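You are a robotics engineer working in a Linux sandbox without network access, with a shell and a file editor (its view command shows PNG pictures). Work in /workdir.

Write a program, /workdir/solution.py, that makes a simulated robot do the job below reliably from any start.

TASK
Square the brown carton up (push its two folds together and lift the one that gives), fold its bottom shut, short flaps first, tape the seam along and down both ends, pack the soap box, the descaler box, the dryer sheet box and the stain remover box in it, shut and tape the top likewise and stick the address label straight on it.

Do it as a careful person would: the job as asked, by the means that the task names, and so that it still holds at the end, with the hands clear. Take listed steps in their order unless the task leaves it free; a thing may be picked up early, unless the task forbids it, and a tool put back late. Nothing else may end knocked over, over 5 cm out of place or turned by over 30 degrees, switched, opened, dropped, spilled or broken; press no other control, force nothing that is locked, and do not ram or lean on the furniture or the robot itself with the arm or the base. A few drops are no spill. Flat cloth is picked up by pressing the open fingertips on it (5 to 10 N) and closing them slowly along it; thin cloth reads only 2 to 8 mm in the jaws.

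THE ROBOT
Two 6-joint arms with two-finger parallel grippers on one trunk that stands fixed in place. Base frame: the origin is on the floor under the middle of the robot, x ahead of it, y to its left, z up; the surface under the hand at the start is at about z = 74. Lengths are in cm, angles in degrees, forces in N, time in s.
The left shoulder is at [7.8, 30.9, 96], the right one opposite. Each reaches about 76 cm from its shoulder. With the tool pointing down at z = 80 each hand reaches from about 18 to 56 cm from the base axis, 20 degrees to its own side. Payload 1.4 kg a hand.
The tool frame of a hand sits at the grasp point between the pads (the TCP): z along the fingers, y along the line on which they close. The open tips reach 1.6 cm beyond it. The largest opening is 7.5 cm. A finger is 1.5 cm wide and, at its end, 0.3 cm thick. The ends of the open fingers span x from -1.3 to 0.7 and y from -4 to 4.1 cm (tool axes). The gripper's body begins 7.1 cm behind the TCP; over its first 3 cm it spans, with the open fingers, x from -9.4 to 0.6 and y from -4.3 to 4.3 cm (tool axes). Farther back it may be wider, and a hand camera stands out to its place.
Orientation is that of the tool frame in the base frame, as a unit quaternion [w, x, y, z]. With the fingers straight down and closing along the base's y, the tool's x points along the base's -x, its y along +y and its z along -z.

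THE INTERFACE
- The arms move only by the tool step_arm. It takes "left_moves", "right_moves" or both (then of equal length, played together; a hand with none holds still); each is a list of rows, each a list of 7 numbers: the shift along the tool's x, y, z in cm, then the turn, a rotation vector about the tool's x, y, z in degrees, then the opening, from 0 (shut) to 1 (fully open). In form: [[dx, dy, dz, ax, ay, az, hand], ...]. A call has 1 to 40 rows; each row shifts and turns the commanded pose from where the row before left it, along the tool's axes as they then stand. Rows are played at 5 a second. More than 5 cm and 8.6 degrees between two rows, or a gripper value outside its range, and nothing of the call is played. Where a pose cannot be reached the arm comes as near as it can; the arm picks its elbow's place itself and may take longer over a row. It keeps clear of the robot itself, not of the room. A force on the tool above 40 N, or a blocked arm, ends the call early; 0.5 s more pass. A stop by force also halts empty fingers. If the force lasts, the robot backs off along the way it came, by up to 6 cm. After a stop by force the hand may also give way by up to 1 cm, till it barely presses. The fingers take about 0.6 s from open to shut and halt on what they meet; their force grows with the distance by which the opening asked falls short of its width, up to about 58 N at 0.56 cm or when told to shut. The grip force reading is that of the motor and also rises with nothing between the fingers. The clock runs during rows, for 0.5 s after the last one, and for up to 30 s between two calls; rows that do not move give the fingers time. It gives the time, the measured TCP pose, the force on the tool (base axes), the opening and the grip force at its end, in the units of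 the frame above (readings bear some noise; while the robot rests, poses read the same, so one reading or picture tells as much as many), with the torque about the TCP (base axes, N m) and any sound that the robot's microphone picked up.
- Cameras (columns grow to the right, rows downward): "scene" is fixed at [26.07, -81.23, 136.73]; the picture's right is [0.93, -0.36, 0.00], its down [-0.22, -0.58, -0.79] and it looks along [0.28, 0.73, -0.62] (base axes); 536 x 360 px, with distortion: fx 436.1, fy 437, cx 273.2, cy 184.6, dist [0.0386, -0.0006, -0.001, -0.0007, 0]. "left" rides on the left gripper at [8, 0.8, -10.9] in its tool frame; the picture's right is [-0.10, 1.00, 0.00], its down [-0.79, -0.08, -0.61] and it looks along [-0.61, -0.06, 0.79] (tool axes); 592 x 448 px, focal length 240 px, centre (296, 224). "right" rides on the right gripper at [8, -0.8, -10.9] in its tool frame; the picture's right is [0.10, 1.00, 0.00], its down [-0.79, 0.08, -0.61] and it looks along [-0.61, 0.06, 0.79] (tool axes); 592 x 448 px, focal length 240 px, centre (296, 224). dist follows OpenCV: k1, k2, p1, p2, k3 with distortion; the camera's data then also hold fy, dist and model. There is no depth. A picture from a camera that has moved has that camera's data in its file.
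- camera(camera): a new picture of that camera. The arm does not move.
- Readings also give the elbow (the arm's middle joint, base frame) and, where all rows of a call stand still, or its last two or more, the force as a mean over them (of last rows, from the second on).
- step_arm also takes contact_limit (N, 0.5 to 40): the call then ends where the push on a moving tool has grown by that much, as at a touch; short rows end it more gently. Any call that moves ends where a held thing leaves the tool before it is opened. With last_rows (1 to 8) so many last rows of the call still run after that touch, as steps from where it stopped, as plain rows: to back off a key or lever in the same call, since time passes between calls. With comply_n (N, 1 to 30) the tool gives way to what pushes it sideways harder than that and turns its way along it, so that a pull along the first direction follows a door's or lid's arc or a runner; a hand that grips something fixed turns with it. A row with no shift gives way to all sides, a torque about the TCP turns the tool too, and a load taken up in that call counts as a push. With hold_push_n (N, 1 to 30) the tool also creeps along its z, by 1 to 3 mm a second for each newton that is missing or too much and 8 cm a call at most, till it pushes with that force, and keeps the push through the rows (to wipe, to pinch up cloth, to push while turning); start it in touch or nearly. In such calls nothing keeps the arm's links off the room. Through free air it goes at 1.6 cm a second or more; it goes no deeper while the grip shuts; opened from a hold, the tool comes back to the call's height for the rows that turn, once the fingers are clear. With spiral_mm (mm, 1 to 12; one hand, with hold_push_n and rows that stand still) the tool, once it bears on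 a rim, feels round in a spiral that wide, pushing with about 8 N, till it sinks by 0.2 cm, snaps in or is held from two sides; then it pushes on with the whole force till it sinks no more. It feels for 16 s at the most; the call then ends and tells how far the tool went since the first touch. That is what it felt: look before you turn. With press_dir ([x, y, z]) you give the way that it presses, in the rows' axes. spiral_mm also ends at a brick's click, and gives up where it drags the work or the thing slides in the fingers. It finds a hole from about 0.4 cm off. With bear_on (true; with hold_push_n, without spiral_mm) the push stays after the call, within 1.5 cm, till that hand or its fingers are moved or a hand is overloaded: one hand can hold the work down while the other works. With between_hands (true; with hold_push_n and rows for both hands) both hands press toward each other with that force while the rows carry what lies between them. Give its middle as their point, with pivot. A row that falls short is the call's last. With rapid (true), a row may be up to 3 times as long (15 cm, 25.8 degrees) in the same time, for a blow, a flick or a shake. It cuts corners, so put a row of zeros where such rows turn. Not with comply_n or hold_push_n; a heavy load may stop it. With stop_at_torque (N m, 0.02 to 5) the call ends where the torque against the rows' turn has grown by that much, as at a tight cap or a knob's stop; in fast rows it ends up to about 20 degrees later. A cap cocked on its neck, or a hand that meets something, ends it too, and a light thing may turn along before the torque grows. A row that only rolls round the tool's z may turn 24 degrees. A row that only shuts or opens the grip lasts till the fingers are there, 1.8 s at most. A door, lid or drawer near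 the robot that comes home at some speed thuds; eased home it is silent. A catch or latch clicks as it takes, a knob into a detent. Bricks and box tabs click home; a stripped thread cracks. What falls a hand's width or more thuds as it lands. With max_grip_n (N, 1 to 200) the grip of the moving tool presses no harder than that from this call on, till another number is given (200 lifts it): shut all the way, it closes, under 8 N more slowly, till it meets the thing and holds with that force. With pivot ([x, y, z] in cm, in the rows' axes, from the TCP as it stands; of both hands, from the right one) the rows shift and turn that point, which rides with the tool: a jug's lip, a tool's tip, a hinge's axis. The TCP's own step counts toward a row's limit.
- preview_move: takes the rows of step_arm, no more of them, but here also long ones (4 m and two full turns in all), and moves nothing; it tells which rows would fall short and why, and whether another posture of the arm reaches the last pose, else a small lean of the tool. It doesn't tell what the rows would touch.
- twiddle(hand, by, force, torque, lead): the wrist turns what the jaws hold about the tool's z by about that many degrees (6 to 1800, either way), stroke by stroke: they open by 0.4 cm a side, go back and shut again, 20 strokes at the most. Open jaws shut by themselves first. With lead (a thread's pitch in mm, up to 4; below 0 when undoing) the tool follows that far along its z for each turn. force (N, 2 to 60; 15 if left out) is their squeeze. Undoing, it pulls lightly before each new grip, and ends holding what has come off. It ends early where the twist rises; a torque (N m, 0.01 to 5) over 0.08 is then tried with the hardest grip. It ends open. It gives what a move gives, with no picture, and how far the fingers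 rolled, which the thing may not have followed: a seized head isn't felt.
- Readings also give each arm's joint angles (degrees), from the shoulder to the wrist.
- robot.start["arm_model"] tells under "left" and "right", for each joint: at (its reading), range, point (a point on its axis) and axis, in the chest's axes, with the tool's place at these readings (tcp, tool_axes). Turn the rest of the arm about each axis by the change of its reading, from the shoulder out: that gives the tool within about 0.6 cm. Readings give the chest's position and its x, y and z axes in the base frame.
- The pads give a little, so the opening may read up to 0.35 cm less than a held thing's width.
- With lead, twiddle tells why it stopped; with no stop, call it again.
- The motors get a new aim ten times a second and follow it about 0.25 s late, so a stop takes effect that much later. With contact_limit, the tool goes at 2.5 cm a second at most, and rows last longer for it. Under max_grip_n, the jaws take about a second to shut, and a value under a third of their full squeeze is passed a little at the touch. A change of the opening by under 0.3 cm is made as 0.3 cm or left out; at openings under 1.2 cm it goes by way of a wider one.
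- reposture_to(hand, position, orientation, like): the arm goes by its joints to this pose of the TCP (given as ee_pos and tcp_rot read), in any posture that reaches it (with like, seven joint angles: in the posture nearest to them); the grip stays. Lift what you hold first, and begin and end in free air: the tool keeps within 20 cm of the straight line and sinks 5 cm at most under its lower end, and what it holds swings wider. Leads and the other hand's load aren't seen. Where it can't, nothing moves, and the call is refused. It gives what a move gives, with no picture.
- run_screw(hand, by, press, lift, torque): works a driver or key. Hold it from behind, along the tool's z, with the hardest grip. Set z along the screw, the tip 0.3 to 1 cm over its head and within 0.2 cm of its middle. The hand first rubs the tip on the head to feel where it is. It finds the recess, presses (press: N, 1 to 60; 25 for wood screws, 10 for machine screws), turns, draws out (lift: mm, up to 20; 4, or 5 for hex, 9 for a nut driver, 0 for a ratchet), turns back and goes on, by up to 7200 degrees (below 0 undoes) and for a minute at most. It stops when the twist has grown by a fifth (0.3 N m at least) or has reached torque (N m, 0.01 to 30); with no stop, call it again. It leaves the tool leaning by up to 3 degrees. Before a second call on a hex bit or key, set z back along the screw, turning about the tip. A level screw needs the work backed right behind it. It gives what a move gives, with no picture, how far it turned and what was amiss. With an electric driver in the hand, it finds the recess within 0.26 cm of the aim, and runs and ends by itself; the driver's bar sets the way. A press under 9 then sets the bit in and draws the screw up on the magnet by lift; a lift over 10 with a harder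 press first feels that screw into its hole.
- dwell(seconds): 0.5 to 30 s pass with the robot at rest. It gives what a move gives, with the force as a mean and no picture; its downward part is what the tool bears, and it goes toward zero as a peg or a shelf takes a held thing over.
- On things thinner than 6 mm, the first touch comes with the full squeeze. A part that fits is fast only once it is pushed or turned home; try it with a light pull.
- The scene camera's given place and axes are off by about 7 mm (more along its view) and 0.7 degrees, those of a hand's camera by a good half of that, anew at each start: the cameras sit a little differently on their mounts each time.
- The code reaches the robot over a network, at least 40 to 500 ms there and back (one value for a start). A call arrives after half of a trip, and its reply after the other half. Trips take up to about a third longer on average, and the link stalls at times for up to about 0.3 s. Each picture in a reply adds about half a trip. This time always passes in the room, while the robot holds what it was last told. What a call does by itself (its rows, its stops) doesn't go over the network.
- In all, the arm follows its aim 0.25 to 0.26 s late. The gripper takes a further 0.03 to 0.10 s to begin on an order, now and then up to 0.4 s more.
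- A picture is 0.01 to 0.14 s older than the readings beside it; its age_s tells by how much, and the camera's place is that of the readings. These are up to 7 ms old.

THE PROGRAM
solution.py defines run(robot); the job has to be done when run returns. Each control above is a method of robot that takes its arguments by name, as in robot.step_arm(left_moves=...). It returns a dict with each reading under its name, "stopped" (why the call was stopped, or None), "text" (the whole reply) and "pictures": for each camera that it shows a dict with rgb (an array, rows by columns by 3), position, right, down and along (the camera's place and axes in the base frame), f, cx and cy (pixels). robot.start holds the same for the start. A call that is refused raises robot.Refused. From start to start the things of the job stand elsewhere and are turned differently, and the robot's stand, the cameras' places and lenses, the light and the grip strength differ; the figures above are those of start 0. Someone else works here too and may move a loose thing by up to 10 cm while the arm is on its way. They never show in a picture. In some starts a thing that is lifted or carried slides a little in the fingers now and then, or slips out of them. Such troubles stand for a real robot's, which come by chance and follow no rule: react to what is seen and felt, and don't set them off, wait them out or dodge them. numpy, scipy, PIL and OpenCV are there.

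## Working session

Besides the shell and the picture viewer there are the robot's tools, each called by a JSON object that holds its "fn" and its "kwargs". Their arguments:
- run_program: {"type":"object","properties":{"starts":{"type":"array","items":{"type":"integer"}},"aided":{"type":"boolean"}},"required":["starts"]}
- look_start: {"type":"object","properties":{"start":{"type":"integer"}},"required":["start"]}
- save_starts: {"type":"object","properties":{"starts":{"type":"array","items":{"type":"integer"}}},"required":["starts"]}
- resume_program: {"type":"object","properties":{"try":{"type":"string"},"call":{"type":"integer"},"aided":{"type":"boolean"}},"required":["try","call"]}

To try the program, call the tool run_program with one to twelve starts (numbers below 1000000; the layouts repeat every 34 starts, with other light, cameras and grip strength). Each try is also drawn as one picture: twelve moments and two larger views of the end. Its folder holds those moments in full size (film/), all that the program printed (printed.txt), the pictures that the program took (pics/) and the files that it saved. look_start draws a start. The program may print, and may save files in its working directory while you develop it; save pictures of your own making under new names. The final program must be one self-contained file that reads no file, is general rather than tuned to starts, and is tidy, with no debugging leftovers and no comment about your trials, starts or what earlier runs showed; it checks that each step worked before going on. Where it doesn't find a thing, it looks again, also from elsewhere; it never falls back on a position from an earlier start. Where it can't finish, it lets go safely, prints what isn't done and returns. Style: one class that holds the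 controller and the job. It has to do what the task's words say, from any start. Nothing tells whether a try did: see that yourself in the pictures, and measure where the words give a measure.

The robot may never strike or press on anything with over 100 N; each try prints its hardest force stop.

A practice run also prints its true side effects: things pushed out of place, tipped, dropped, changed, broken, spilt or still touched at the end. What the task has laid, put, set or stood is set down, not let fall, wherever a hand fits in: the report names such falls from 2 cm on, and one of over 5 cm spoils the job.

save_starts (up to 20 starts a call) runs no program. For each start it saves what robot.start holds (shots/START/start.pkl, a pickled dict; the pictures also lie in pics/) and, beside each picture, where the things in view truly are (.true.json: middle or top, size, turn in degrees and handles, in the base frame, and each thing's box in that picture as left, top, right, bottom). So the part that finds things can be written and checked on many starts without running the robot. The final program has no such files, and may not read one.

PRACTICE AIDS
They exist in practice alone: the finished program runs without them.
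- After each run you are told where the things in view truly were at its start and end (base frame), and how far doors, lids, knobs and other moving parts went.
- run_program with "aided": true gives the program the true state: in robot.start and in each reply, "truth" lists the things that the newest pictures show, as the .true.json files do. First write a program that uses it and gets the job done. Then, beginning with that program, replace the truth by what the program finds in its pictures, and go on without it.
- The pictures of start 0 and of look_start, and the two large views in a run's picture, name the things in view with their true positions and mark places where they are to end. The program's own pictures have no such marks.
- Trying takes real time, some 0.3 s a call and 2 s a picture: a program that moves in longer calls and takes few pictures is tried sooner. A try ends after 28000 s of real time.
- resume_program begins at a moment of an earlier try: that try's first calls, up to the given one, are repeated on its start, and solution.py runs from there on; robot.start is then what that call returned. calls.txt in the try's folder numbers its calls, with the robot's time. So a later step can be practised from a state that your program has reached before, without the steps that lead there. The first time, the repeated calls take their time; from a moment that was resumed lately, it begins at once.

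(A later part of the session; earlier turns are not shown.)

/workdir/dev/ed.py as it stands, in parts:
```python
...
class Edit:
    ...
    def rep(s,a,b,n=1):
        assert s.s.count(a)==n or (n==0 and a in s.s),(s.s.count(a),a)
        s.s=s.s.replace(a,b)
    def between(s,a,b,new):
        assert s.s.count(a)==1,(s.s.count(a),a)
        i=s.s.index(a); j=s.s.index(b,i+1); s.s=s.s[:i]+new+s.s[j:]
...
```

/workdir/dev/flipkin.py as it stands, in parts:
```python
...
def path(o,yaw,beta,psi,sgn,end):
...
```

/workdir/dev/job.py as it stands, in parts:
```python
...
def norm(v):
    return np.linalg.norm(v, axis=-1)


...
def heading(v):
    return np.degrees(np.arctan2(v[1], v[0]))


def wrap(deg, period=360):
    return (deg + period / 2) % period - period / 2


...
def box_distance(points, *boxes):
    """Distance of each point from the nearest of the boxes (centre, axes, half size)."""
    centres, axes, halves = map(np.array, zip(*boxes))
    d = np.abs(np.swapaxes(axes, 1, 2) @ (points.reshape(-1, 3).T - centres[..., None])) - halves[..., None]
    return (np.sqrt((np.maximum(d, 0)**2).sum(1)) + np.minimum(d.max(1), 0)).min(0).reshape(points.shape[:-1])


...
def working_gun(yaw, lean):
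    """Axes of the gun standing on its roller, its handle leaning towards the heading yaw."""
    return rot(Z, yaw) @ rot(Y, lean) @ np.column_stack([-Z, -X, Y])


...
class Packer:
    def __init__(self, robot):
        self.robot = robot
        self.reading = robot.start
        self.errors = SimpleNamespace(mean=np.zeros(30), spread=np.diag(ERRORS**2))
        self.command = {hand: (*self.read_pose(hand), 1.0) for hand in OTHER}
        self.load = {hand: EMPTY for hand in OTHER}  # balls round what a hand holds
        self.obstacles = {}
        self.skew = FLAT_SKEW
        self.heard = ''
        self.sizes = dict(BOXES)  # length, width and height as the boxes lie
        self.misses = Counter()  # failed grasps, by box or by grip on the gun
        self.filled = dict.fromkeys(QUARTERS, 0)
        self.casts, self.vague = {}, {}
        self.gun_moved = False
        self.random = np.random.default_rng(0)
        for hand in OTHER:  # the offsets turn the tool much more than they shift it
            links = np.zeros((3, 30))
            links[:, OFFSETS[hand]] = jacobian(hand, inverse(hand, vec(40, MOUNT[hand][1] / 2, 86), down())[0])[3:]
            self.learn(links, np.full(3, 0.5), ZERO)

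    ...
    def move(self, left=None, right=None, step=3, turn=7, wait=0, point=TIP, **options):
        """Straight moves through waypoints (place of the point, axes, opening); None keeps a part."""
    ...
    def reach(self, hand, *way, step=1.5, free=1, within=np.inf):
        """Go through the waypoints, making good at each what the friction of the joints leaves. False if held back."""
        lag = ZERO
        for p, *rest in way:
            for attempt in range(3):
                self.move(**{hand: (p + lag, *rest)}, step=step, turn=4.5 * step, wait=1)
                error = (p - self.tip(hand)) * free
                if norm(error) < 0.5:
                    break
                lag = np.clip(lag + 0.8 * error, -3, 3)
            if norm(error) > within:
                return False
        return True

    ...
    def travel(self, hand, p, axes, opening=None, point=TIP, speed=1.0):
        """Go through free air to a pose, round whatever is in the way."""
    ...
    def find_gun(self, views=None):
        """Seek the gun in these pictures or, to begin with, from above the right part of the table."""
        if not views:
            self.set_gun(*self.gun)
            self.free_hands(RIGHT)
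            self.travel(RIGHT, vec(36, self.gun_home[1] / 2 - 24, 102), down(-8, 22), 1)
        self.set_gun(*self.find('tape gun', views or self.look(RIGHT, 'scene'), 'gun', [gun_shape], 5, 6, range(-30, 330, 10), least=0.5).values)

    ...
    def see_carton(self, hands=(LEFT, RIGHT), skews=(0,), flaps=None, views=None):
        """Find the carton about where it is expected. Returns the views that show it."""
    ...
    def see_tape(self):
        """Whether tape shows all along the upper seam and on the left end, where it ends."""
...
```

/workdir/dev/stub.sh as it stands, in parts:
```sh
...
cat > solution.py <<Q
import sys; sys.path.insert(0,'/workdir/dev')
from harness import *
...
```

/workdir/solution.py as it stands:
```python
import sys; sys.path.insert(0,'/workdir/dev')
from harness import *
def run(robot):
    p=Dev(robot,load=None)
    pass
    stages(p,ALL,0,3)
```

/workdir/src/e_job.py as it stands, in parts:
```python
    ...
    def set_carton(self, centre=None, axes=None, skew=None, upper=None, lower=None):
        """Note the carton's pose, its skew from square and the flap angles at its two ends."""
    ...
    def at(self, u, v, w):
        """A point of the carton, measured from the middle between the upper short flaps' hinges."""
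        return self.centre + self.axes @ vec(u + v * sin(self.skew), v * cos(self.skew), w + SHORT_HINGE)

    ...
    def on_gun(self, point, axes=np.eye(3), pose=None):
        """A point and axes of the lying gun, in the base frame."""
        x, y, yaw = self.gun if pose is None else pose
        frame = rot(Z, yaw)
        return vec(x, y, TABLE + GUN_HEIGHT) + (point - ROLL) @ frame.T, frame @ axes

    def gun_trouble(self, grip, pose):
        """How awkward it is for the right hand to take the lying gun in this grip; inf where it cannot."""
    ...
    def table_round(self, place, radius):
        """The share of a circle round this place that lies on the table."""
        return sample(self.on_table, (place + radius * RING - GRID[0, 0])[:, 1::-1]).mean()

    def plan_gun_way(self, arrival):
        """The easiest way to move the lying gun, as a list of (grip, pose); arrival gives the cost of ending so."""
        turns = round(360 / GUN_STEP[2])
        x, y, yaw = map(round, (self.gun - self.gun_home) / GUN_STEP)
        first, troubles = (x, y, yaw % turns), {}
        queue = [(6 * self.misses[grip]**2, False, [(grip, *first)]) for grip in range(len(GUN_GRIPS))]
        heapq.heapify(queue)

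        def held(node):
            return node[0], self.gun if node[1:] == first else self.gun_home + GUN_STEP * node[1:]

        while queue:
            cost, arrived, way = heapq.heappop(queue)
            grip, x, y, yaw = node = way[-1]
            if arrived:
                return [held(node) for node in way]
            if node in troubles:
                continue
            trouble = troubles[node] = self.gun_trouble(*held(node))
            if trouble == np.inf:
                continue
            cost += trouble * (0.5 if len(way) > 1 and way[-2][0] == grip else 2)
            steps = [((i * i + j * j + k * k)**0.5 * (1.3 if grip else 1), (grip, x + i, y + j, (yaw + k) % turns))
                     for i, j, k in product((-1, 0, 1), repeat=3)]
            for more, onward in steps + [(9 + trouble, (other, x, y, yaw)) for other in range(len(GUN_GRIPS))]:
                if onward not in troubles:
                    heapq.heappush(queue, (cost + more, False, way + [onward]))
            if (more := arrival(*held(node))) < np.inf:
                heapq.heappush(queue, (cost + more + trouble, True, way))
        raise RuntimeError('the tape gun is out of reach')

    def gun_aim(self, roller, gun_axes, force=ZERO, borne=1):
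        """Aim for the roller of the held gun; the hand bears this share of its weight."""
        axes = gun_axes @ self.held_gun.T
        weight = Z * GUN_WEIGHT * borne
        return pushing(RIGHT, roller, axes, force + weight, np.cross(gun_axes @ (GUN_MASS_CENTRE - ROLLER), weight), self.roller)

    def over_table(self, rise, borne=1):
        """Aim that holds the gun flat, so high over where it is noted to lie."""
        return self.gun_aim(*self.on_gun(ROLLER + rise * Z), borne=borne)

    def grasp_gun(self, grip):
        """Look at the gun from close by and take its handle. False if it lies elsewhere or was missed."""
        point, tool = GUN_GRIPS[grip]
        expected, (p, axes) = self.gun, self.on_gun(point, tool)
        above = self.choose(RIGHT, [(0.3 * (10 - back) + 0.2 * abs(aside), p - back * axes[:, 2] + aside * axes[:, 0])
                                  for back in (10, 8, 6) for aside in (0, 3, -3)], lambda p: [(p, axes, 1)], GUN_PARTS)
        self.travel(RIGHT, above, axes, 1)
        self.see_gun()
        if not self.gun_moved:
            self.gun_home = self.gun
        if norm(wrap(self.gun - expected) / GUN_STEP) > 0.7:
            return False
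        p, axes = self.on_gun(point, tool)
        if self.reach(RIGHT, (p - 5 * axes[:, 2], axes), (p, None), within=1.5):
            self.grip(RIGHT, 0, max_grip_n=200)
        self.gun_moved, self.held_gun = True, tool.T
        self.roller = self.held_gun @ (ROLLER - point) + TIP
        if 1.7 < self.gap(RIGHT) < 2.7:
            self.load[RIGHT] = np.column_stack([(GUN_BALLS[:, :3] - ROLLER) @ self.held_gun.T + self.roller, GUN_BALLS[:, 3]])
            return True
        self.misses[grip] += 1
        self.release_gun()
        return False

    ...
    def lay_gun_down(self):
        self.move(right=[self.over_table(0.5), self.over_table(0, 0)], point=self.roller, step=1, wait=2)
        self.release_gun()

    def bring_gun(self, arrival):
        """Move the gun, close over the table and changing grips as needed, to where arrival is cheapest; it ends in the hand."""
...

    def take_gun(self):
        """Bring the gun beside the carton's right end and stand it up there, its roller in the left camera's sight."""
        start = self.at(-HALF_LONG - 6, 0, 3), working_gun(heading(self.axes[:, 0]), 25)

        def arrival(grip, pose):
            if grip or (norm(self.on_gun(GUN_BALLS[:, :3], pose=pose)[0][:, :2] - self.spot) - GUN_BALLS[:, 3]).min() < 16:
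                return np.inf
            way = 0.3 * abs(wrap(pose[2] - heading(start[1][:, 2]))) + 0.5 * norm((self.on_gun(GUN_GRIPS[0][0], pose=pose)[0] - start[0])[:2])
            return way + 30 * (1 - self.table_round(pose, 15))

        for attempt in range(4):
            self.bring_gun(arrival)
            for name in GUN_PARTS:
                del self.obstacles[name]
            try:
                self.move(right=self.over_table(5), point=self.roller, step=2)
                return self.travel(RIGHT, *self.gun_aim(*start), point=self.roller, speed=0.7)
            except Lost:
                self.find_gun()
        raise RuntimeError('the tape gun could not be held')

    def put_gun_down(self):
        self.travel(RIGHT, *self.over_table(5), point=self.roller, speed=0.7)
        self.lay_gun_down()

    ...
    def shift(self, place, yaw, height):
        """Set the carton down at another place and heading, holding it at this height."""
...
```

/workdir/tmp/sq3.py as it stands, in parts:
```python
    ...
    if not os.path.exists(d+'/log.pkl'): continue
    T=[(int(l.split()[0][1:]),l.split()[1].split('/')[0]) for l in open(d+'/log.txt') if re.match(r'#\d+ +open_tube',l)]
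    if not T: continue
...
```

View /workdir/tmp/m.png

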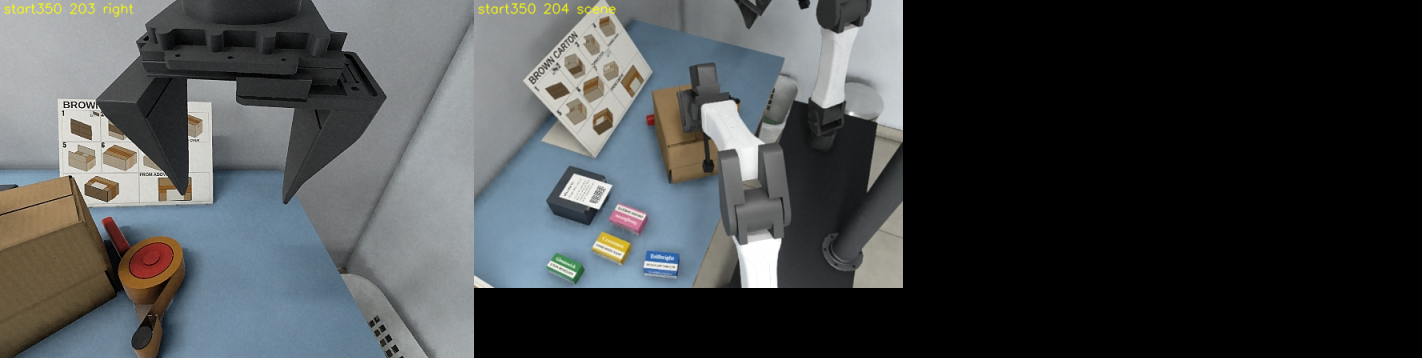

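```bash
cd /workdir && grep -l "held thing left" runs/*/log.txt | while read f; do grep -H "held thing left" $f | grep -E "gun|tape" | sed -E 's/runs\///; s/\/log.txt//' | cut -c1-140; done; echo; for r in runs/0{78,79,8?,9?}_start*; do [ -f $r/log.txt ] && grep -c "^== tape" $r/log.txt; done | paste -sd+ | bc; sed -n 835,1177p src/e_job.py
```

```text
073_start3:#137 travel:540/tape_seam:1257 R[ 54.8 -39.2 122.4] e0.2 F2 g0.00 C[ 42.2 -20.1  86.6] y128 uz0 w-90 sk0 bB36 fB44 lB87 rB86 {'st
075_start1:#199 travel:565/tape_seam:1419/tape:1404 R[ 43.  -62.3 100.5] e32.2 F0 g0.00 C[ 41.3 -18.5  86.6] y134 uz0 w-90 sk1 bB76 fB77 {'s
075_start3:#156 travel:565/tape_seam:1419/tape:1404 R[ 49.4 -49.5  92.6] e23.9 F0 g0.00 C[ 43.2 -18.8  86.6] y131 uz-0 w-90 sk2 bB76 fB77 {'
079_start1:#505 travel:591/take_gun:1467/tape_seam:1522/tape:1506 R[ 46.1 -45.1  82.4] e22.3 F1 g0.00 C[ 41.7 -19.6  79.2] y129 uz0 w90 sk0 
081_start11:#232 travel:610/put_gun_down:1493/tape_seam:1566/tape:1526 R[ 51.2 -50.   94.2] e13.9 F1 g0.00 C[ 44.5 -20.   86.6] y138 uz-0 w-
082_start19:#545 bring_gun:1486/take_gun:1506/tape_seam:1573/tape:1554 R[ 51.6 -47.3  79.1] e0.6 F1 g0.00 C[ 43.4 -19.7  79.2] y132 uz0 w90 
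082_start19:#560 take_gun:1510/tape_seam:1573/tape:1554 R[ 52.6 -47.6  81.4] e0.8 F1 g0.00 C[ 43.4 -19.7  79.2] y132 uz0 w90 sk-1  {'stopped
092_start350:#198 travel:618/take_gun:1625/tape_seam:1698/tape:1679 R[ 51.1 -35.8  95.3] e20.2 F1 g0.00 C[ 42.  -21.3  86.6] y127 uz-0 w-90 
092_start353:#553 travel:618/take_gun:1625/tape_seam:1698/tape:1679 R[ 47.1 -42.3  81.5] e29.5 F1 g0.00 C[ 42.  -20.6  79.2] y128 uz0 w90 sk


    def set_box(self, name, place, yaw, size=None):
        if size is not None:
            self.sizes[name] = size
        self.obstacles[name] = (vec(*place[:2], TABLE + self.sizes[name][2] / 2), rot(Z, yaw), self.sizes[name] / 2)

    def box_grips(self, packing):
        """Ways to take a box: (cost, (tip's place along the box, tilt, its heading, misalignment, lean across))."""
        if packing:
            return [(0, (-2.3, -23, turn, 0, 0)) for turn in (0, 180)]
        return [(0.03 * abs(tilt - 10) + 0.3 * abs(along) + 0.004 * skew**2 + 0.008 * lean**2, (along, tilt, turn, skew, lean))
                for along in (0.5, -1.5, 2) for tilt in (10, 25, 40, 53) for turn in (0, 180)
                for skew in (0, 15, -15, 30, -30) for lean in (0, 12, -12, 24, -24)]

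    def box_poses(self, name, centre, frame, grip):
        """Tip poses above and at a box, and the box's pose in the hand once the jaws have aligned it."""
        along, tilt, turn, skew, lean = grip
        _, width, height = self.sizes[name]
        held = frame @ rot(Z, turn + skew) @ rot(X, lean)
        axes = held @ down(0, tilt)
        rise = max(1.6, height - 2, 0.6 + 0.03 * tilt) + 0.02 * abs(lean)
        tip = centre + frame @ rot(Z, turn) @ X * along + Z * (rise - height / 2)
        opening = min(1, (width + 2.2 + 0.06 * (abs(skew) + abs(lean))) / 7.5)
        back = Z * 7 if tilt < 30 else Z * 5 - 4 * axes[:, 2]
        return [(tip + back, axes, opening), (tip, axes, opening)], (axes.T @ (centre - tip) * vec(1, 0, 1), axes.T @ held)

    def plan_grasp(self, hand, name, packing=False, pose=None, prefer=None):
        centre, frame = pose or self.obstacles[name][:2]
        options = self.box_grips(packing)
        chance = np.random.default_rng(self.misses[name]).random(len(options)) * 3 * (self.misses[name] > 1 and not packing)
        return self.rate(hand, [(cost + more - (grip == prefer), grip) for (cost, grip), more in zip(options, chance)],
                         lambda grip: self.box_poses(name, centre, frame, grip)[0][::-1], ignore=(name, 'arm'), room=0.6)

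    def take_box(self, hand, name, packing=False):
        """Grasp and lift a box. Returns its pose in the hand, or None if that did not work."""
        grip = None
        for look in range(4):
            grip = self.plan_grasp(hand, name, packing, prefer=grip)[1]
            if grip is None:
                return None
            (above, at), (offset, turn) = self.box_poses(name, *self.obstacles[name][:2], grip)
            if look and norm(self.tip(hand) - above[0]) < 5.5 and norm(turn_between(self.aim(hand)[1], above[1])) < 35:
                break
            self.travel(hand, *self.choose(hand, [(1, above), (0, (above[0] + 3 * Z, *above[1:]))], lambda pose: [pose], (name, 'arm')))
            self.see_box(hand, name)
        self.travel(hand, *above)
        if self.reach(hand, (at[0] + 0.45 * (above[0] - at[0]),), at, within=1.2):
            self.grip(hand, 0, max_grip_n=BOX_GRIP)
            self.move(**{hand: [(at[0] + 3 * Z, None), (above[0], None)]}, step=2)
        if abs(self.gap(hand) - self.sizes[name][1]) > 0.7:
            if self.command[hand][2] == 0 and self.gap(hand) > 2.8:
                self.move(**{hand: (at[0], None)}, step=2)
            self.grip(hand, 1)
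            self.move(**{hand: above[:2]}, step=2)
            self.misses[name] += 1
            self.find_box(name)
            return None
        del self.obstacles[name]
        self.source = ((at[0] + 0.2 * Z, at[1]), above)
        self.load[hand] = np.array([[*(TIP + offset + turn[:, 0] * side * 2), 3.2] for side in (-1, 1)])
        return offset, turn

    def drop_pose(self, held, centre, frame, opening=0):
        axes = frame @ held[1].T
        return centre - axes @ held[0], axes, opening

    def let_go(self, hand, name, spare):
        self.load[hand] = EMPTY
        self.move(**{hand: (None, None, (self.sizes[name][1] + spare) / 7.5)}, wait=3)

    def move_box(self, hand, name, places):
        """Take a box to the best of the (cost, (x, y, yaw)) places that the hand reaches."""
        held = self.take_box(hand, name)
        if held is None:
            return
        height, opening = TABLE + self.sizes[name][2] / 2 + 0.3, min(1, (self.sizes[name][1] + 2) / 7.5)

        def poses(place):
            return [self.drop_pose(held, vec(*place[:2], height + rise), rot(Z, place[2]), opening) for rise in (0, 7)]

        options = [(cost, (x, y, yaw + turn)) for cost, (x, y, yaw) in places for turn in (0, 180)]
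        cost, place = self.rate(hand, options, poses, ignore=('table', 'arm'), room=1)
        if cost > 30:
            raise RuntimeError(f'there is no free place for the {name}')
        self.set_down(hand, name, *poses(place))
        self.set_box(name, place, place[2])

    def set_down(self, hand, name, at, above):
        self.travel(hand, *above[:2])
        self.reach(hand, at[:2])
        self.let_go(hand, name, 2)
        self.move(**{hand: (above[0] + 2 * Z, None)}, step=2)

    def outline_of(self, name, pose=None):
        """Points round a box's foot."""
        centre, axes = pose or self.obstacles[name][:2]
        return centre + (FOOT * self.sizes[name] / 2) @ axes.T

    def needed_space(self):
        """Blocks of the space in which the carton is squared up, moved and turned."""
        yaw, u = heading(self.axes[:, 0]), self.axes[:, 0]
        start, goal = vec(*self.centre[:2], TABLE) + 7.5 * u, vec(*self.spot, TABLE)
        space = [(start + 13 * u, rot(Z, yaw), vec(4.5, 5, 9))] + [(goal, rot(Z, a), vec(12.5, 10, 9)) for a in (FOLD_YAW, TAPE_YAW)]
        space.append((vec(*self.folding_spot[:2], TABLE), rot(Z, FOLD_YAW), vec(14.5, 10, 9)))
        for t in np.linspace(0, 1, 5):
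            middle, frame = start + (vec(*self.lying_spot, TABLE) - start) * t, rot(Z, yaw + (FOLD_YAW - yaw) * t)
            space += [(middle, frame, vec(11.5, 13.4, 9)), (middle + 13 * frame[:, 0], frame, vec(4.5, 4.5, 9))]
        return space

    def free_places(self, name, xs, ys, yaws, keep_off=()):
        """(cost, place) for the places on the bare table that leave room round the box."""
        places, others = [], [box for other, box in self.obstacles.items() if other != name]
        for place in ((x, y, yaw) for x in xs for y in ys for yaw in yaws if x > self.table_edge + 5):
            foot = self.outline_of(name, (vec(*place[:2], TABLE + 0.5), rot(Z, place[2])))
            room = box_distance(foot, *others).min()
            if room > 1.5 and foot[:, 0].min() > self.table_edge + 1 and (not keep_off or box_distance(foot, *keep_off).min() > 1):
                places.append((0.6 * max(0, 4 - room)**2 + 0.3 * max(0, self.table_edge + 9 - place[0]), place))
        return places

    def grasp_cost(self, hand, name, packing=False, pose=None):
        return self.plan_grasp(hand, name, packing, pose)[0]

    def clear_space(self):
        """Set aside the boxes that are in the way, or that the standing carton would put out of reach."""
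        space, flat = self.needed_space(), self.obstacles['carton']
        standing = (vec(*self.spot, TABLE + 9), np.eye(3), vec(8, 11, 9))
        for attempt in range(16):
            self.obstacles['carton'] = standing
            waiting = [name for name in BOXES if box_distance(self.outline_of(name), *space).min() < 0
                       or (self.obstacles[name][0][1] < 0 and min(self.grasp_cost(hand, name) for hand in OTHER) > 6)]
            self.obstacles['carton'] = flat
            if not waiting:
                return
            cost, hand, name = min((self.grasp_cost(hand, name) + 4 * (hand == RIGHT), hand, name) for hand in OTHER for name in waiting)
            here = self.obstacles[name][0]
            places = self.free_places(name, range(26, 58, 3), range(-2, 40, 3), range(-60, 61, 30), space)
            if hand == RIGHT:  # failing these, a place from which the left hand can take it on
                places += [(cost + 3, place) for cost, place in self.free_places(name, range(26, 58, 3), range(-8, 12, 3), range(-60, 91, 30))]
            self.fetch(hand, name, lambda: self.move_box(hand, name, [(cost + 0.03 * norm(place[:2] - here[:2]), place) for cost, place in places]))
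        raise RuntimeError('the boxes could not be set aside')

    def fetch(self, hand, name, action):
        """Do something with a box. If that fails, put the box back unless it has left the fingers, and find it again."""
        self.park(OTHER[hand])
        try:
            action()
        except RuntimeError as trouble:
            self.trace(f'TROUBLE {trouble}')
            if not isinstance(trouble, Lost):
                self.misses[name] += 1
            if len(self.load[hand]):
                with suppress(Lost):
                    self.set_down(hand, name, *self.source)
            self.grip(hand, 1)
            self.find_box(name)

    def handover_places(self, name):
        """Places beside the carton from which the right hand can take a box for packing."""
        places = []
        for cost, place in self.free_places(name, range(26, 53, 3), range(-6, 10, 3), (-30, -45, -15, 0, 15)):
            pose = (vec(*place[:2], TABLE + self.sizes[name][2] / 2), rot(Z, place[2]))
            if (more := self.grasp_cost(RIGHT, name, True, pose)) < 2.5:
                places.append((cost + more + 0.05 * abs(place[1]), place))
        return places

    def put_in(self, name):
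        """Lower a box into the emptiest quarter of the carton, the hand leaning towards the carton's middle."""
        end, side = min(QUARTERS, key=lambda quarter: round(self.filled[quarter], 1))
        held = self.take_box(RIGHT, name, packing=True)
        if held is None:
            return
        _, width, height = self.sizes[name]
        along = self.axes @ rot(Z, 90 + 90 * end)

        def pose(u, v, rise, lean):
            frame = along @ rot(X, -lean * side * end)
            corner = self.centre + self.axes @ vec(u * end, v * side, 0)
            corner[2] = TABLE + FLOOR + rise
            return self.drop_pose(held, corner + frame @ vec(0, -side * end * width / 2, height / 2), frame)[:2]

        edge, lean = (0.2, 2) if side > 0 else (1.4, 20)
        way = [pose(3.2, -width / 2, 18.5, -14 * side), pose(3.2, 0.8 * (side > 0) - width / 2, 8, -3 * side), pose(5.1, edge, 5, lean)]
        with suppress(Lost):
            self.travel(RIGHT, *way[0])
            self.move(right=way[1:] + [pose(5.1, edge, 1, lean), pushing(RIGHT, *pose(5.1, edge, 0, lean), -3 * Z)], step=1.2, turn=5, wait=1)
        placed = len(self.load[RIGHT])
        self.let_go(RIGHT, name, 0.9)
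        if box_distance(self.tip(RIGHT), self.obstacles['carton']) < 0:
            self.move(right=[pose for pose in way[::-1] if pose[0][2] > self.tip(RIGHT)[2]], step=1.5, turn=5)
        self.travel(RIGHT, *way[0], 1)
        shares = self.see_inside(name)
        self.see_carton()
        if placed:
            self.filled[end, side] += 1
            return
        if sum(shares) <= 0.1:
            try:
                return self.find_box(name)
            except RuntimeError:
                if sum(shares) < 0.01:
                    raise
        self.filled = {quarter: self.filled[quarter] + part / sum(shares) for quarter, part in zip(QUARTERS, shares)}

    def pack(self):
        for attempt in range(30):
            waiting = [name for name in BOXES if name in self.obstacles]
            if not waiting:
                return
            ready = [name for name in waiting if self.obstacles[name][0][1] < 12 and self.grasp_cost(RIGHT, name, True) < 4]
            if ready:
                self.fetch(RIGHT, ready[0], lambda: self.put_in(ready[0]))
                continue
            cost, hand, name = min((self.grasp_cost(hand, name) + 4 * (hand == RIGHT) + 0.5 * waiting.index(name), hand, name)
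                                   for hand in OTHER for name in waiting)
            self.fetch(hand, name, lambda: self.move_box(hand, name, self.handover_places(name)))
        raise RuntimeError('not all boxes could be packed')

    def park(self, hand):
        p, axes = PARKED[hand]
        if norm(self.tip(hand) - p) > 3:
            self.travel(hand, p, axes, 1)

    # ------------------------------------------------------------------ the label

    def set_label(self, x, y, yaw):
        self.label = (vec(x, y, TABLE + LABEL_HEIGHT), yaw)
        self.obstacles['feeder'] = (self.label[0] + rot(Z, yaw) @ FEEDER[0], rot(Z, yaw), FEEDER[1])
        self.obstacles['label'] = (self.label[0], rot(Z, yaw), LABEL / 2 + 0.7)

    def label_carton(self):
        for attempt in range(3):
            self.take_label()
            with suppress(Lost):
                self.stick_label()
            if self.see_label_on_lid():
                return
            self.find_label()
        raise RuntimeError('the label is not on the lid')

    def take_label(self):
        """Pinch the end of the label that stands out of the feeder and peel it off."""
        goal, laid = self.at(LABEL[0] / 2 - 1.6, LABEL_SIDE, LID + 1), self.axes @ rot(Z, 180)
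        options = [(0.1 * abs(pitch - 25) + 0.05 * abs(swing), rot(Y, pitch) @ rot(Z, swing) @ down(0, 90, roll))
                   for pitch in (25, 32, 40, 50) for swing in (0, 20, -20, 40, -40) for roll in (90, -90)]

        def on_label(x, z=0):
            return self.label[0] + rot(Z, self.label[1]) @ vec(x + 1.6 - LABEL[0] / 2, 0, z)

        def poses(tool):
            axes = rot(Z, self.label[1]) @ tool
            return [(on_label(0) - 4 * axes[:, 2], axes, 0.45), (on_label(0), axes, 0.45), (goal, laid @ tool, 0)]

        self.label_tool = self.choose(LEFT, options, poses, ignore=('feeder', 'label', 'carton', 'arm'))
        for look in range(3):
            before = poses(self.label_tool)[0]
            self.travel(LEFT, *before)
            self.see_label()
            if norm(poses(self.label_tool)[0][0] - self.tip(LEFT)) < 2:
                break
        self.reach(LEFT, *poses(self.label_tool)[:2], step=1)
        self.grip(LEFT, 0, max_grip_n=200)
        del self.obstacles['label']
        self.move(left=[(on_label(x, z), None) for x, z in ((-1, 1), (-4, 3), (-9, 10))], step=1)
        self.load[LEFT] = np.array([[*(TIP + self.label_tool.T @ vec(*p)), 3.8] for p in ((3, 0, -1.5), (6, 0, -4.5))])

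    def stick_label(self):
        """Let the label's free end down on the lid, lay the rest and press it on all over."""
        free = LABEL[0] - 1.6

        def held(rise, back=0):
            return self.at(np.sqrt(free**2 - min(rise, 7)**2) - LABEL[0] / 2 + back, LABEL_SIDE, LID + rise), self.axes @ rot(Z, 180) @ self.label_tool

        options = [(0.02 * abs(tilt - 30) + 0.01 * abs(yaw + 30), self.axes @ down(yaw, tilt))
                   for tilt in (15, 30, 45) for yaw in range(-120, 1, 30)]
        tool = self.choose(RIGHT, options, lambda axes: [(self.at(u, LABEL_SIDE, w), axes, 0) for u, w in ((-13, 6), (5, 1))],
                           ignore=('carton', 'arm'))

        def dabs(*places):
            way = []
            for u in places:
                above = (self.at(u, LABEL_SIDE, LID + 1.3), tool)
                way += [above, pushing(RIGHT, self.at(u, LABEL_SIDE, LID + 0.1), tool, -7 * Z), (None, None), (None, None), above]
            return way

        self.travel(RIGHT, self.at(-13, LABEL_SIDE, 6), tool, 0)
        self.travel(LEFT, *held(11))
        self.load[LEFT] = EMPTY
        expected = self.centre
        if self.glance(RIGHT) and norm(self.centre - expected) > 2:
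            self.move(left=held(11), right=(self.at(-13, LABEL_SIDE, 6), None), step=2)
        self.move(left=[held(rise) for rise in (7, 5.5, 4, 2.5, 1.5)], step=0.8, wait=1)
        self.move(right=[(self.at(-5, LABEL_SIDE, 4), None)] + dabs(-4.8, -3.2, -1.6)[:-1], step=1)
        self.move(left=(*held(1.6), 0.2), wait=2)
        self.move(left=[held(1.6, 3), held(3, 8)], step=1)
        self.move(left=held(8, 14))
        self.move(right=dabs(-1.6)[-1:] + dabs(0, 1.6, 3.2, 4.8), step=1.2)
        self.move(right=(self.at(-12, LABEL_SIDE, 10), None))

    def return_gun(self):
        def arrival(grip, pose):
            return 0 if norm((pose - self.gun_home)[:2]) < 1.5 and abs(wrap(pose[2] - self.gun_home[2])) < 8 else np.inf

        self.bring_gun(arrival)
        self.lay_gun_down()
        for hand in OTHER:
            self.park(hand)

    def free_hands(self, *hands):
        """Let go and draw back from the work."""
        for hand in hands:
            with suppress(RuntimeError):
                if len(self.load[hand]) and hand == RIGHT and 'handle' not in self.obstacles:
                    if box_distance(self.tip(RIGHT, self.roller), self.obstacles['carton']) < 4:  # drawing away cuts the tape
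                        self.move(right=(self.tip(RIGHT) + 9 * Z - 3 * self.axes[:, 0], self.pose(RIGHT)[1]), step=1)
                    self.put_gun_down()
                elif self.clearance(hand, self.joints(hand), self.command[hand][2], ('arm',)) < 1.5:
                    self.move(**{hand: (self.tip(hand), self.pose(hand)[1], max(0.4, self.command[hand][2]))}, wait=1)
                    self.move(**{hand: (self.tip(hand) + (6 * Z - 4 * self.pose(hand)[1][:, 2]) * (self.tip(hand)[2] < 100), None)}, step=2)

    def work(self):
        """Do the job step by step. Where a step fails, let go and tell what is left."""
        shut = [self.fold_flaps, self.turn_for_taping, self.fold_near_flap, self.shut_far_flap]
        job = {'square the carton up': [self.survey, self.clear_space, self.square_up],
               'fold its bottom shut': [self.stand_up, *shut],
               'tape its bottom': [self.tape],
               'pack the boxes': [self.turn_over, self.pack],
               'fold its top shut': shut,
               'tape its top': [self.tape],
               'stick the label on': [self.label_carton],
               'put the tape gun back': [self.return_gun]}
        for index, steps in enumerate(job.values()):
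            try:
                for step in steps:
                    step()
            except RuntimeError as trouble:
                print(f'Stopped because {trouble}. Not done: {", ".join(list(job)[index:])}.')
                self.free_hands(RIGHT, LEFT)
                return
        print('The carton is packed, taped and labelled.')


def run(robot):
    Packer(robot).work()bash: bc: command not found
```

```bash
cd /workdir && export OMP_NUM_THREADS=1 OPENBLAS_NUM_THREADS=1 && cat > tmp/e1.py <<'EOF'
import sys; sys.path.insert(0,'/workdir/dev')
from ed import Edit
with Edit('c_control') as e:
    e.rep("""        self.misses = Counter()  # failed grasps, by box or by grip on the gun
""","""        self.misses = Counter()  # failed grasps, by box
        self.gun_misses = []  # failed grasps of the gun, as (grip, pose)
""")
    e.rep("""                if norm(error) < 0.5:
                    break
                lag""","""                if not 0.5 < norm(error) < within + 2:
                    break
                lag""")
with Edit('e_job') as e:
    e.rep("""        queue = [(6 * self.misses[grip]**2, False, [(grip, *first)]) for grip in range(len(GUN_GRIPS))]
        heapq.heapify(queue)

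        def held(node):
            return node[0], self.gun if node[1:] == first else self.gun_home + GUN_STEP * node[1:]

""","""
        def held(node):
            return node[0], self.gun if node[1:] == first else self.gun_home + GUN_STEP * node[1:]

        def grasps(place):
            pose = held((0, *place))[1]
            missed = Counter(grip for grip, where in self.gun_misses if norm(wrap(where - pose) / GUN_STEP) < 1.3)
            return [(12 * missed[grip]**2, (grip, *place)) for grip in range(len(GUN_GRIPS))]

        queue = sorted((cost, False, [node]) for cost, node in grasps(first))
""")
    e.rep("""steps + [(9 + trouble, (other, x, y, yaw)) for other in range(len(GUN_GRIPS))]:""","""steps + [(9 + trouble + more, onward) for more, onward in grasps(node[1:])]:""")
    e.rep("""        self.misses[grip] += 1
""","""        self.gun_misses.append((grip, self.gun))
""")
    e.between("    def take_gun(self):","    def put_gun_down(self):",'''    def taping_start(self):
        """Place of the roller and axes of the gun, beside the carton's right end and in the left camera's sight."""
        return self.at(-HALF_LONG - 6, 0, 3), working_gun(heading(self.axes[:, 0]), 25)

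    def gun_in_the_way(self, pose):
        return (norm(self.on_gun(GUN_BALLS[:, :3], pose=pose)[0][:, :2] - self.spot) - GUN_BALLS[:, 3]).min() < 16

    def gun_readiness(self, grip, pose):
        """Cost of taping with the gun taken up so."""
        if grip or self.gun_in_the_way(pose):
            return np.inf
        roller, axes = self.taping_start()
        way = 0.3 * abs(wrap(pose[2] - heading(axes[:, 2]))) + 0.5 * norm((self.on_gun(GUN_GRIPS[0][0], pose=pose)[0] - roller)[:2])
        return way + 30 * (1 - self.table_round(pose, 15))

    def take_gun(self):
        for attempt in range(4):
            self.bring_gun(self.gun_readiness)
            for name in GUN_PARTS:
                del self.obstacles[name]
            try:
                self.move(right=self.over_table(5), point=self.roller, step=2)
                return self.travel(RIGHT, *self.gun_aim(*self.taping_start()), point=self.roller, speed=0.7)
            except Lost:
                self.find_gun()
        raise RuntimeError('the tape gun could not be held')

    def make_way_for_gun(self):
        """Set the carton where it leaves the hand room to take the gun."""
        centre, axes = self.centre, self.axes
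        others = [box for name, box in self.obstacles.items() if name != 'carton']

        def cost(step):
            self.set_carton(centre + vec(*step[:2], 0), rot(Z, step[2]) @ axes)
            foot = vec(*self.centre[:2], TABLE + 2) + (FOOT * vec(HALF_LONG + 3, HALF_SHORT, 0)) @ self.axes.T
            trouble = min(99, *[self.gun_trouble(grip, self.gun) for grip in range(len(GUN_GRIPS))])
            nearness = 10 * max(0, 2 - box_distance(foot, *others).min()) + 5 * max(0, self.table_edge + 9 - self.centre[0])
            return trouble + nearness + 0.5 * norm(step * vec(1, 1, 0.1))

        step = min(map(np.array, product((0, -3, 3), (0, 4, 8, 12), vec(0, 0.5, 1) * (FOLD_YAW - heading(axes[:, 0])))), key=cost)
        self.set_carton(centre, axes)
        if step.any():
            self.shift(centre[:2] + step[:2], heading(axes[:, 0]) + step[2], centre[2] - TABLE - 1)

    def recover_gun(self):
        """Find the gun again and, where it has fallen near the carton, bring it away."""
        self.find_gun()
        if self.gun_in_the_way(self.gun):
            self.see_carton(flaps=[SHUT[2:], TENT[2:]])
            self.make_way_for_gun()
            self.bring_gun(self.gun_readiness)
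            self.lay_gun_down()

''')
    e.rep("""                with suppress(RuntimeError):
                    self.find_gun()
            if self.see_tape()""","""                with suppress(RuntimeError):
                    self.recover_gun()
            if self.see_tape()""")
EOF
python tmp/e1.py && sed -n '/def taping_start/,/def put_gun_down/p' src/e_job.py | tail -12; cat dev/stub.sh; cat dev/ed.py | head -40; grep -n "^#19[6-9]\|^#20[0-2]" runs/092_start350/log.txt | cut -c1-60; sed -n 195,205p runs/092_start350/calls.txt | cut -c1-150
```

```text
            self.shift(centre[:2] + step[:2], heading(axes[:, 0]) + step[2], centre[2] - TABLE - 1)

    def recover_gun(self):
        """Find the gun again and, where it has fallen near the carton, bring it away."""
        self.find_gun()
        if self.gun_in_the_way(self.gun):
            self.see_carton(flaps=[SHUT[2:], TENT[2:]])
            self.make_way_for_gun()
            self.bring_gun(self.gun_readiness)
            self.lay_gun_down()

    def put_gun_down(self):
#!/bin/bash
# dev/stub.sh [RUN_startK stage[2] [last_stage_index] [extra python]] : writes the dev solution.py, prints the call to resume from
cd /workdir
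if [ -z "$1" ] || [ "$1" = "-" ]; then LOAD=None; FROM=0; else
LOAD="'/workdir/runs/$1/$2.pkl'"; grep "CKPT $2 " runs/$1/log.txt
FROM=$(python3 -c "
A=['survey','clear_space','square_up','bring_to_work_spot','stand_up','fold_flaps','turn_for_taping','fold_near_flap','shut_far_flap','tape','turn_over','pack','fold_flaps2','turn_for_taping2','fold_near_flap2','shut_far_flap2','tape2','label_carton','nothing','return_gun']
print(A.index('${5:-$2}'))"); fi
cat > solution.py <<Q
import sys; sys.path.insert(0,'/workdir/dev')
from harness import *
def run(robot):
    p=Dev(robot,load=$LOAD)
    ${4:-pass}
    stages(p,ALL,$FROM,${3:-99})
Q
"""tiny edit helper: with Edit('e_job') as e: e.rep(a,b); e.between(a,b,new)"""
class Edit:
    def __init__(s,name): s.f=name if '/' in name else f'/workdir/src/{name}.py'; s.s=open(s.f).read()
    def __enter__(s): return s
    def rep(s,a,b,n=1):
        assert s.s.count(a)==n or (n==0 and a in s.s),(s.s.count(a),a)
        s.s=s.s.replace(a,b)
    def between(s,a,b,new):
        assert s.s.count(a)==1,(s.s.count(a),a)
        i=s.s.index(a); j=s.s.index(b,i+1); s.s=s.s[:i]+new+s.s[j:]
    def __exit__(s,t,*a):
        if t is None:
            open(s.f,'w').write(s.s); exec(open('/workdir/dev/build.py').read(),{})
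243:#196 bring_gun:1600/take_gun:1620/tape_seam:1698/tape:16
244:#197 take_gun:1624/tape_seam:1698/tape:1679 R[ 45.5 -45.
245:#198 travel:618/take_gun:1625/tape_seam:1698/tape:1679 R
246:#199 reposture left moved 2.5 dt 0.9 
247:#200 reposture right moved 0.0 dt 0.8 
248:#201 renew_aims:493/travel:618/take_gun:1625/tape_seam:1
249:#202 travel:618/find_gun:750/take_gun:1627/tape_seam:169
195 370.7 s step_arm
196 374.3 s step_arm
197 375.3 s step_arm
198 379.1 s step_arm
199 380.0 s reposture_to
200 380.8 s reposture_to
201 383.8 s step_arm
202 385.8 s step_arm
203 385.9 s camera
204 386.1 s camera
205 388.3 s step_arm
```

```bash
cd /workdir && dev/stub.sh 092_start350 tape 10
```

```text
CKPT tape call 179
```

{"fn": "resume_program", "kwargs": {"try": "092_start350", "call": 179, "aided": true}}

```text
start 350: the program ran to its end; ended at 852 s after 307 calls; force stops 0; side effects: none; picture: runs/097_start350/film.png
truly, at the start (base frame, cm): brown carton middle [40.7, -22.4, 74.2], turned -101.0 degrees; soap box middle [34.7, 1.4, 75.6], turned 140.0 degrees; brown carton inside top [36.3, -21.6, 81.8], turned -101.0 degrees; descaler box middle [33.5, 14.9, 76.1], turned -163.0 degrees; dryer sheet box middle [46.4, 1.5, 75.8], turned 32.0 degrees; stain remover box middle [61.4, -7.2, 75.8], turned 109.0 degrees; address label middle [59.2, 6.3, 81.5], turned -86.0 degrees; pump housing middle [37.5, 36.0, 77.2], turned -90.0 degrees; brown carton front bottom flap middle [31.9, -20.7, 74.2], turned to 0.0 degrees (shut 90.0, open 0.0); brown carton left bottom flap middle [32.9, -17.9, 74.8], turned to 0.0 degrees (shut 90.0, open 0.0); brown carton back bottom flap middle [29.2, -35.5, 75.1], turned to 0.0 degrees (shut 90.0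, open 0.0); brown carton left wall middle [41.2, -19.4, 74.8], turned to 2.0 degrees (shut 90.0, open 0.0); pump gasket middle [44.9, 56.0, 81.3], turned -90.0 degrees; brown carton back wall middle [37.9, -37.1, 75.1], turned to 178.0 degrees (shut 90.0, open 0.0); scrap tray middle [49.4, 37.0, 75.2], turned -90.0 degrees; brown carton left top flap middle [49.6, -21.0, 74.8], turned to 0.0 degrees (shut 90.0, open 0.0)
truly, at the end (base frame, cm): brown carton middle [44.2, -27.0, 86.6], turned -24.0 degrees; soap box middle [47.1, 15.7, 75.6], turned 179.0 degrees; brown carton inside top [47.3, -20.0, 91.1], turned -24.0 degrees; descaler box middle [33.5, 14.9, 76.1], turned -163.0 degrees; dryer sheet box middle [47.0, 7.0, 75.8], turned 0.0 degrees; stain remover box middle [54.8, 24.5, 75.8], turned 178.0 degrees; address label middle [59.2, 6.3, 81.5], turned -86.0 degrees; brown carton left bottom flap middle [41.0, -17.2, 91.3], turned to 90.0 degrees (shut 90.0, open 0.0); brown carton back bottom flap middle [48.8, -16.4, 91.7], turned to 90.3 degrees (shut 90.0, open 0.0); brown carton front bottom flap middle [45.7, -23.5, 91.7], turned to 90.2 degrees (shut 90.0, open 0.0); brown carton back wall middle [50.3, -12.9, 86.6], turned to 90.1 degrees (shut 90.0, open 0.0); brown carton left wall middle [37.5, -15.7, 86.6], turned to 89.9 degrees (shut 90.0, open 0.0); brown carton front top flap middle [44.2, -27.0, 77.8], turned to 0.2 degrees (shut 90.0, open 0.0); brown carton back top flap middle [50.4, -12.9, 77.8], turned to -1.2 degrees (shut 90.0, open 0.0); brown carton left top flap middle [37.5, -15.7, 78.2], turned to 1.0 degrees (shut 90.0, open 0.0); red tape gun middle [48.3, -52.6, 76.9], turned -116.0 degrees
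truly, parts that move: brown carton front bottom flap turns from 90 (shut) to 0 (open) degrees: 0 at the start, -0.5 to 90.3 on the way, 90.2 at the end; brown carton left bottom flap turns from 90 (shut) to 0 (open) degrees: 0 at the start, -0.1 to 121.8 on the way, 90 at the end; brown carton back bottom flap turns from 90 (shut) to 0 (open) degrees: 0 at the start, -2.8 to 90.3 on the way, 90.3 at the end; brown carton left wall turns from 90 (shut) to 0 (open) degrees: 2 at the start, 2 to 135 on the way, 89.9 at the end; brown carton back wall turns from 90 (shut) to 0 (open) degrees: 178 at the start, 45 to 178 on the way, 90.1 at the end; brown carton left top flap turns from 90 (shut) to 0 (open) degrees: 0 at the start, 0 to 1.4 on the way, 1 at the end; brown carton back top flap turns from 90 (shut) to 0 (open) degrees: 0 at the start, -2.4 to 1.9 on the way, -1.2 at the end; brown carton front top flap turns from 90 (shut) to 0 (open) degrees: 0 at the start, -0.4 to 3.4 on the way, 0.2 at the end
FAILED tape the tape does not cover the seam and both ends
```

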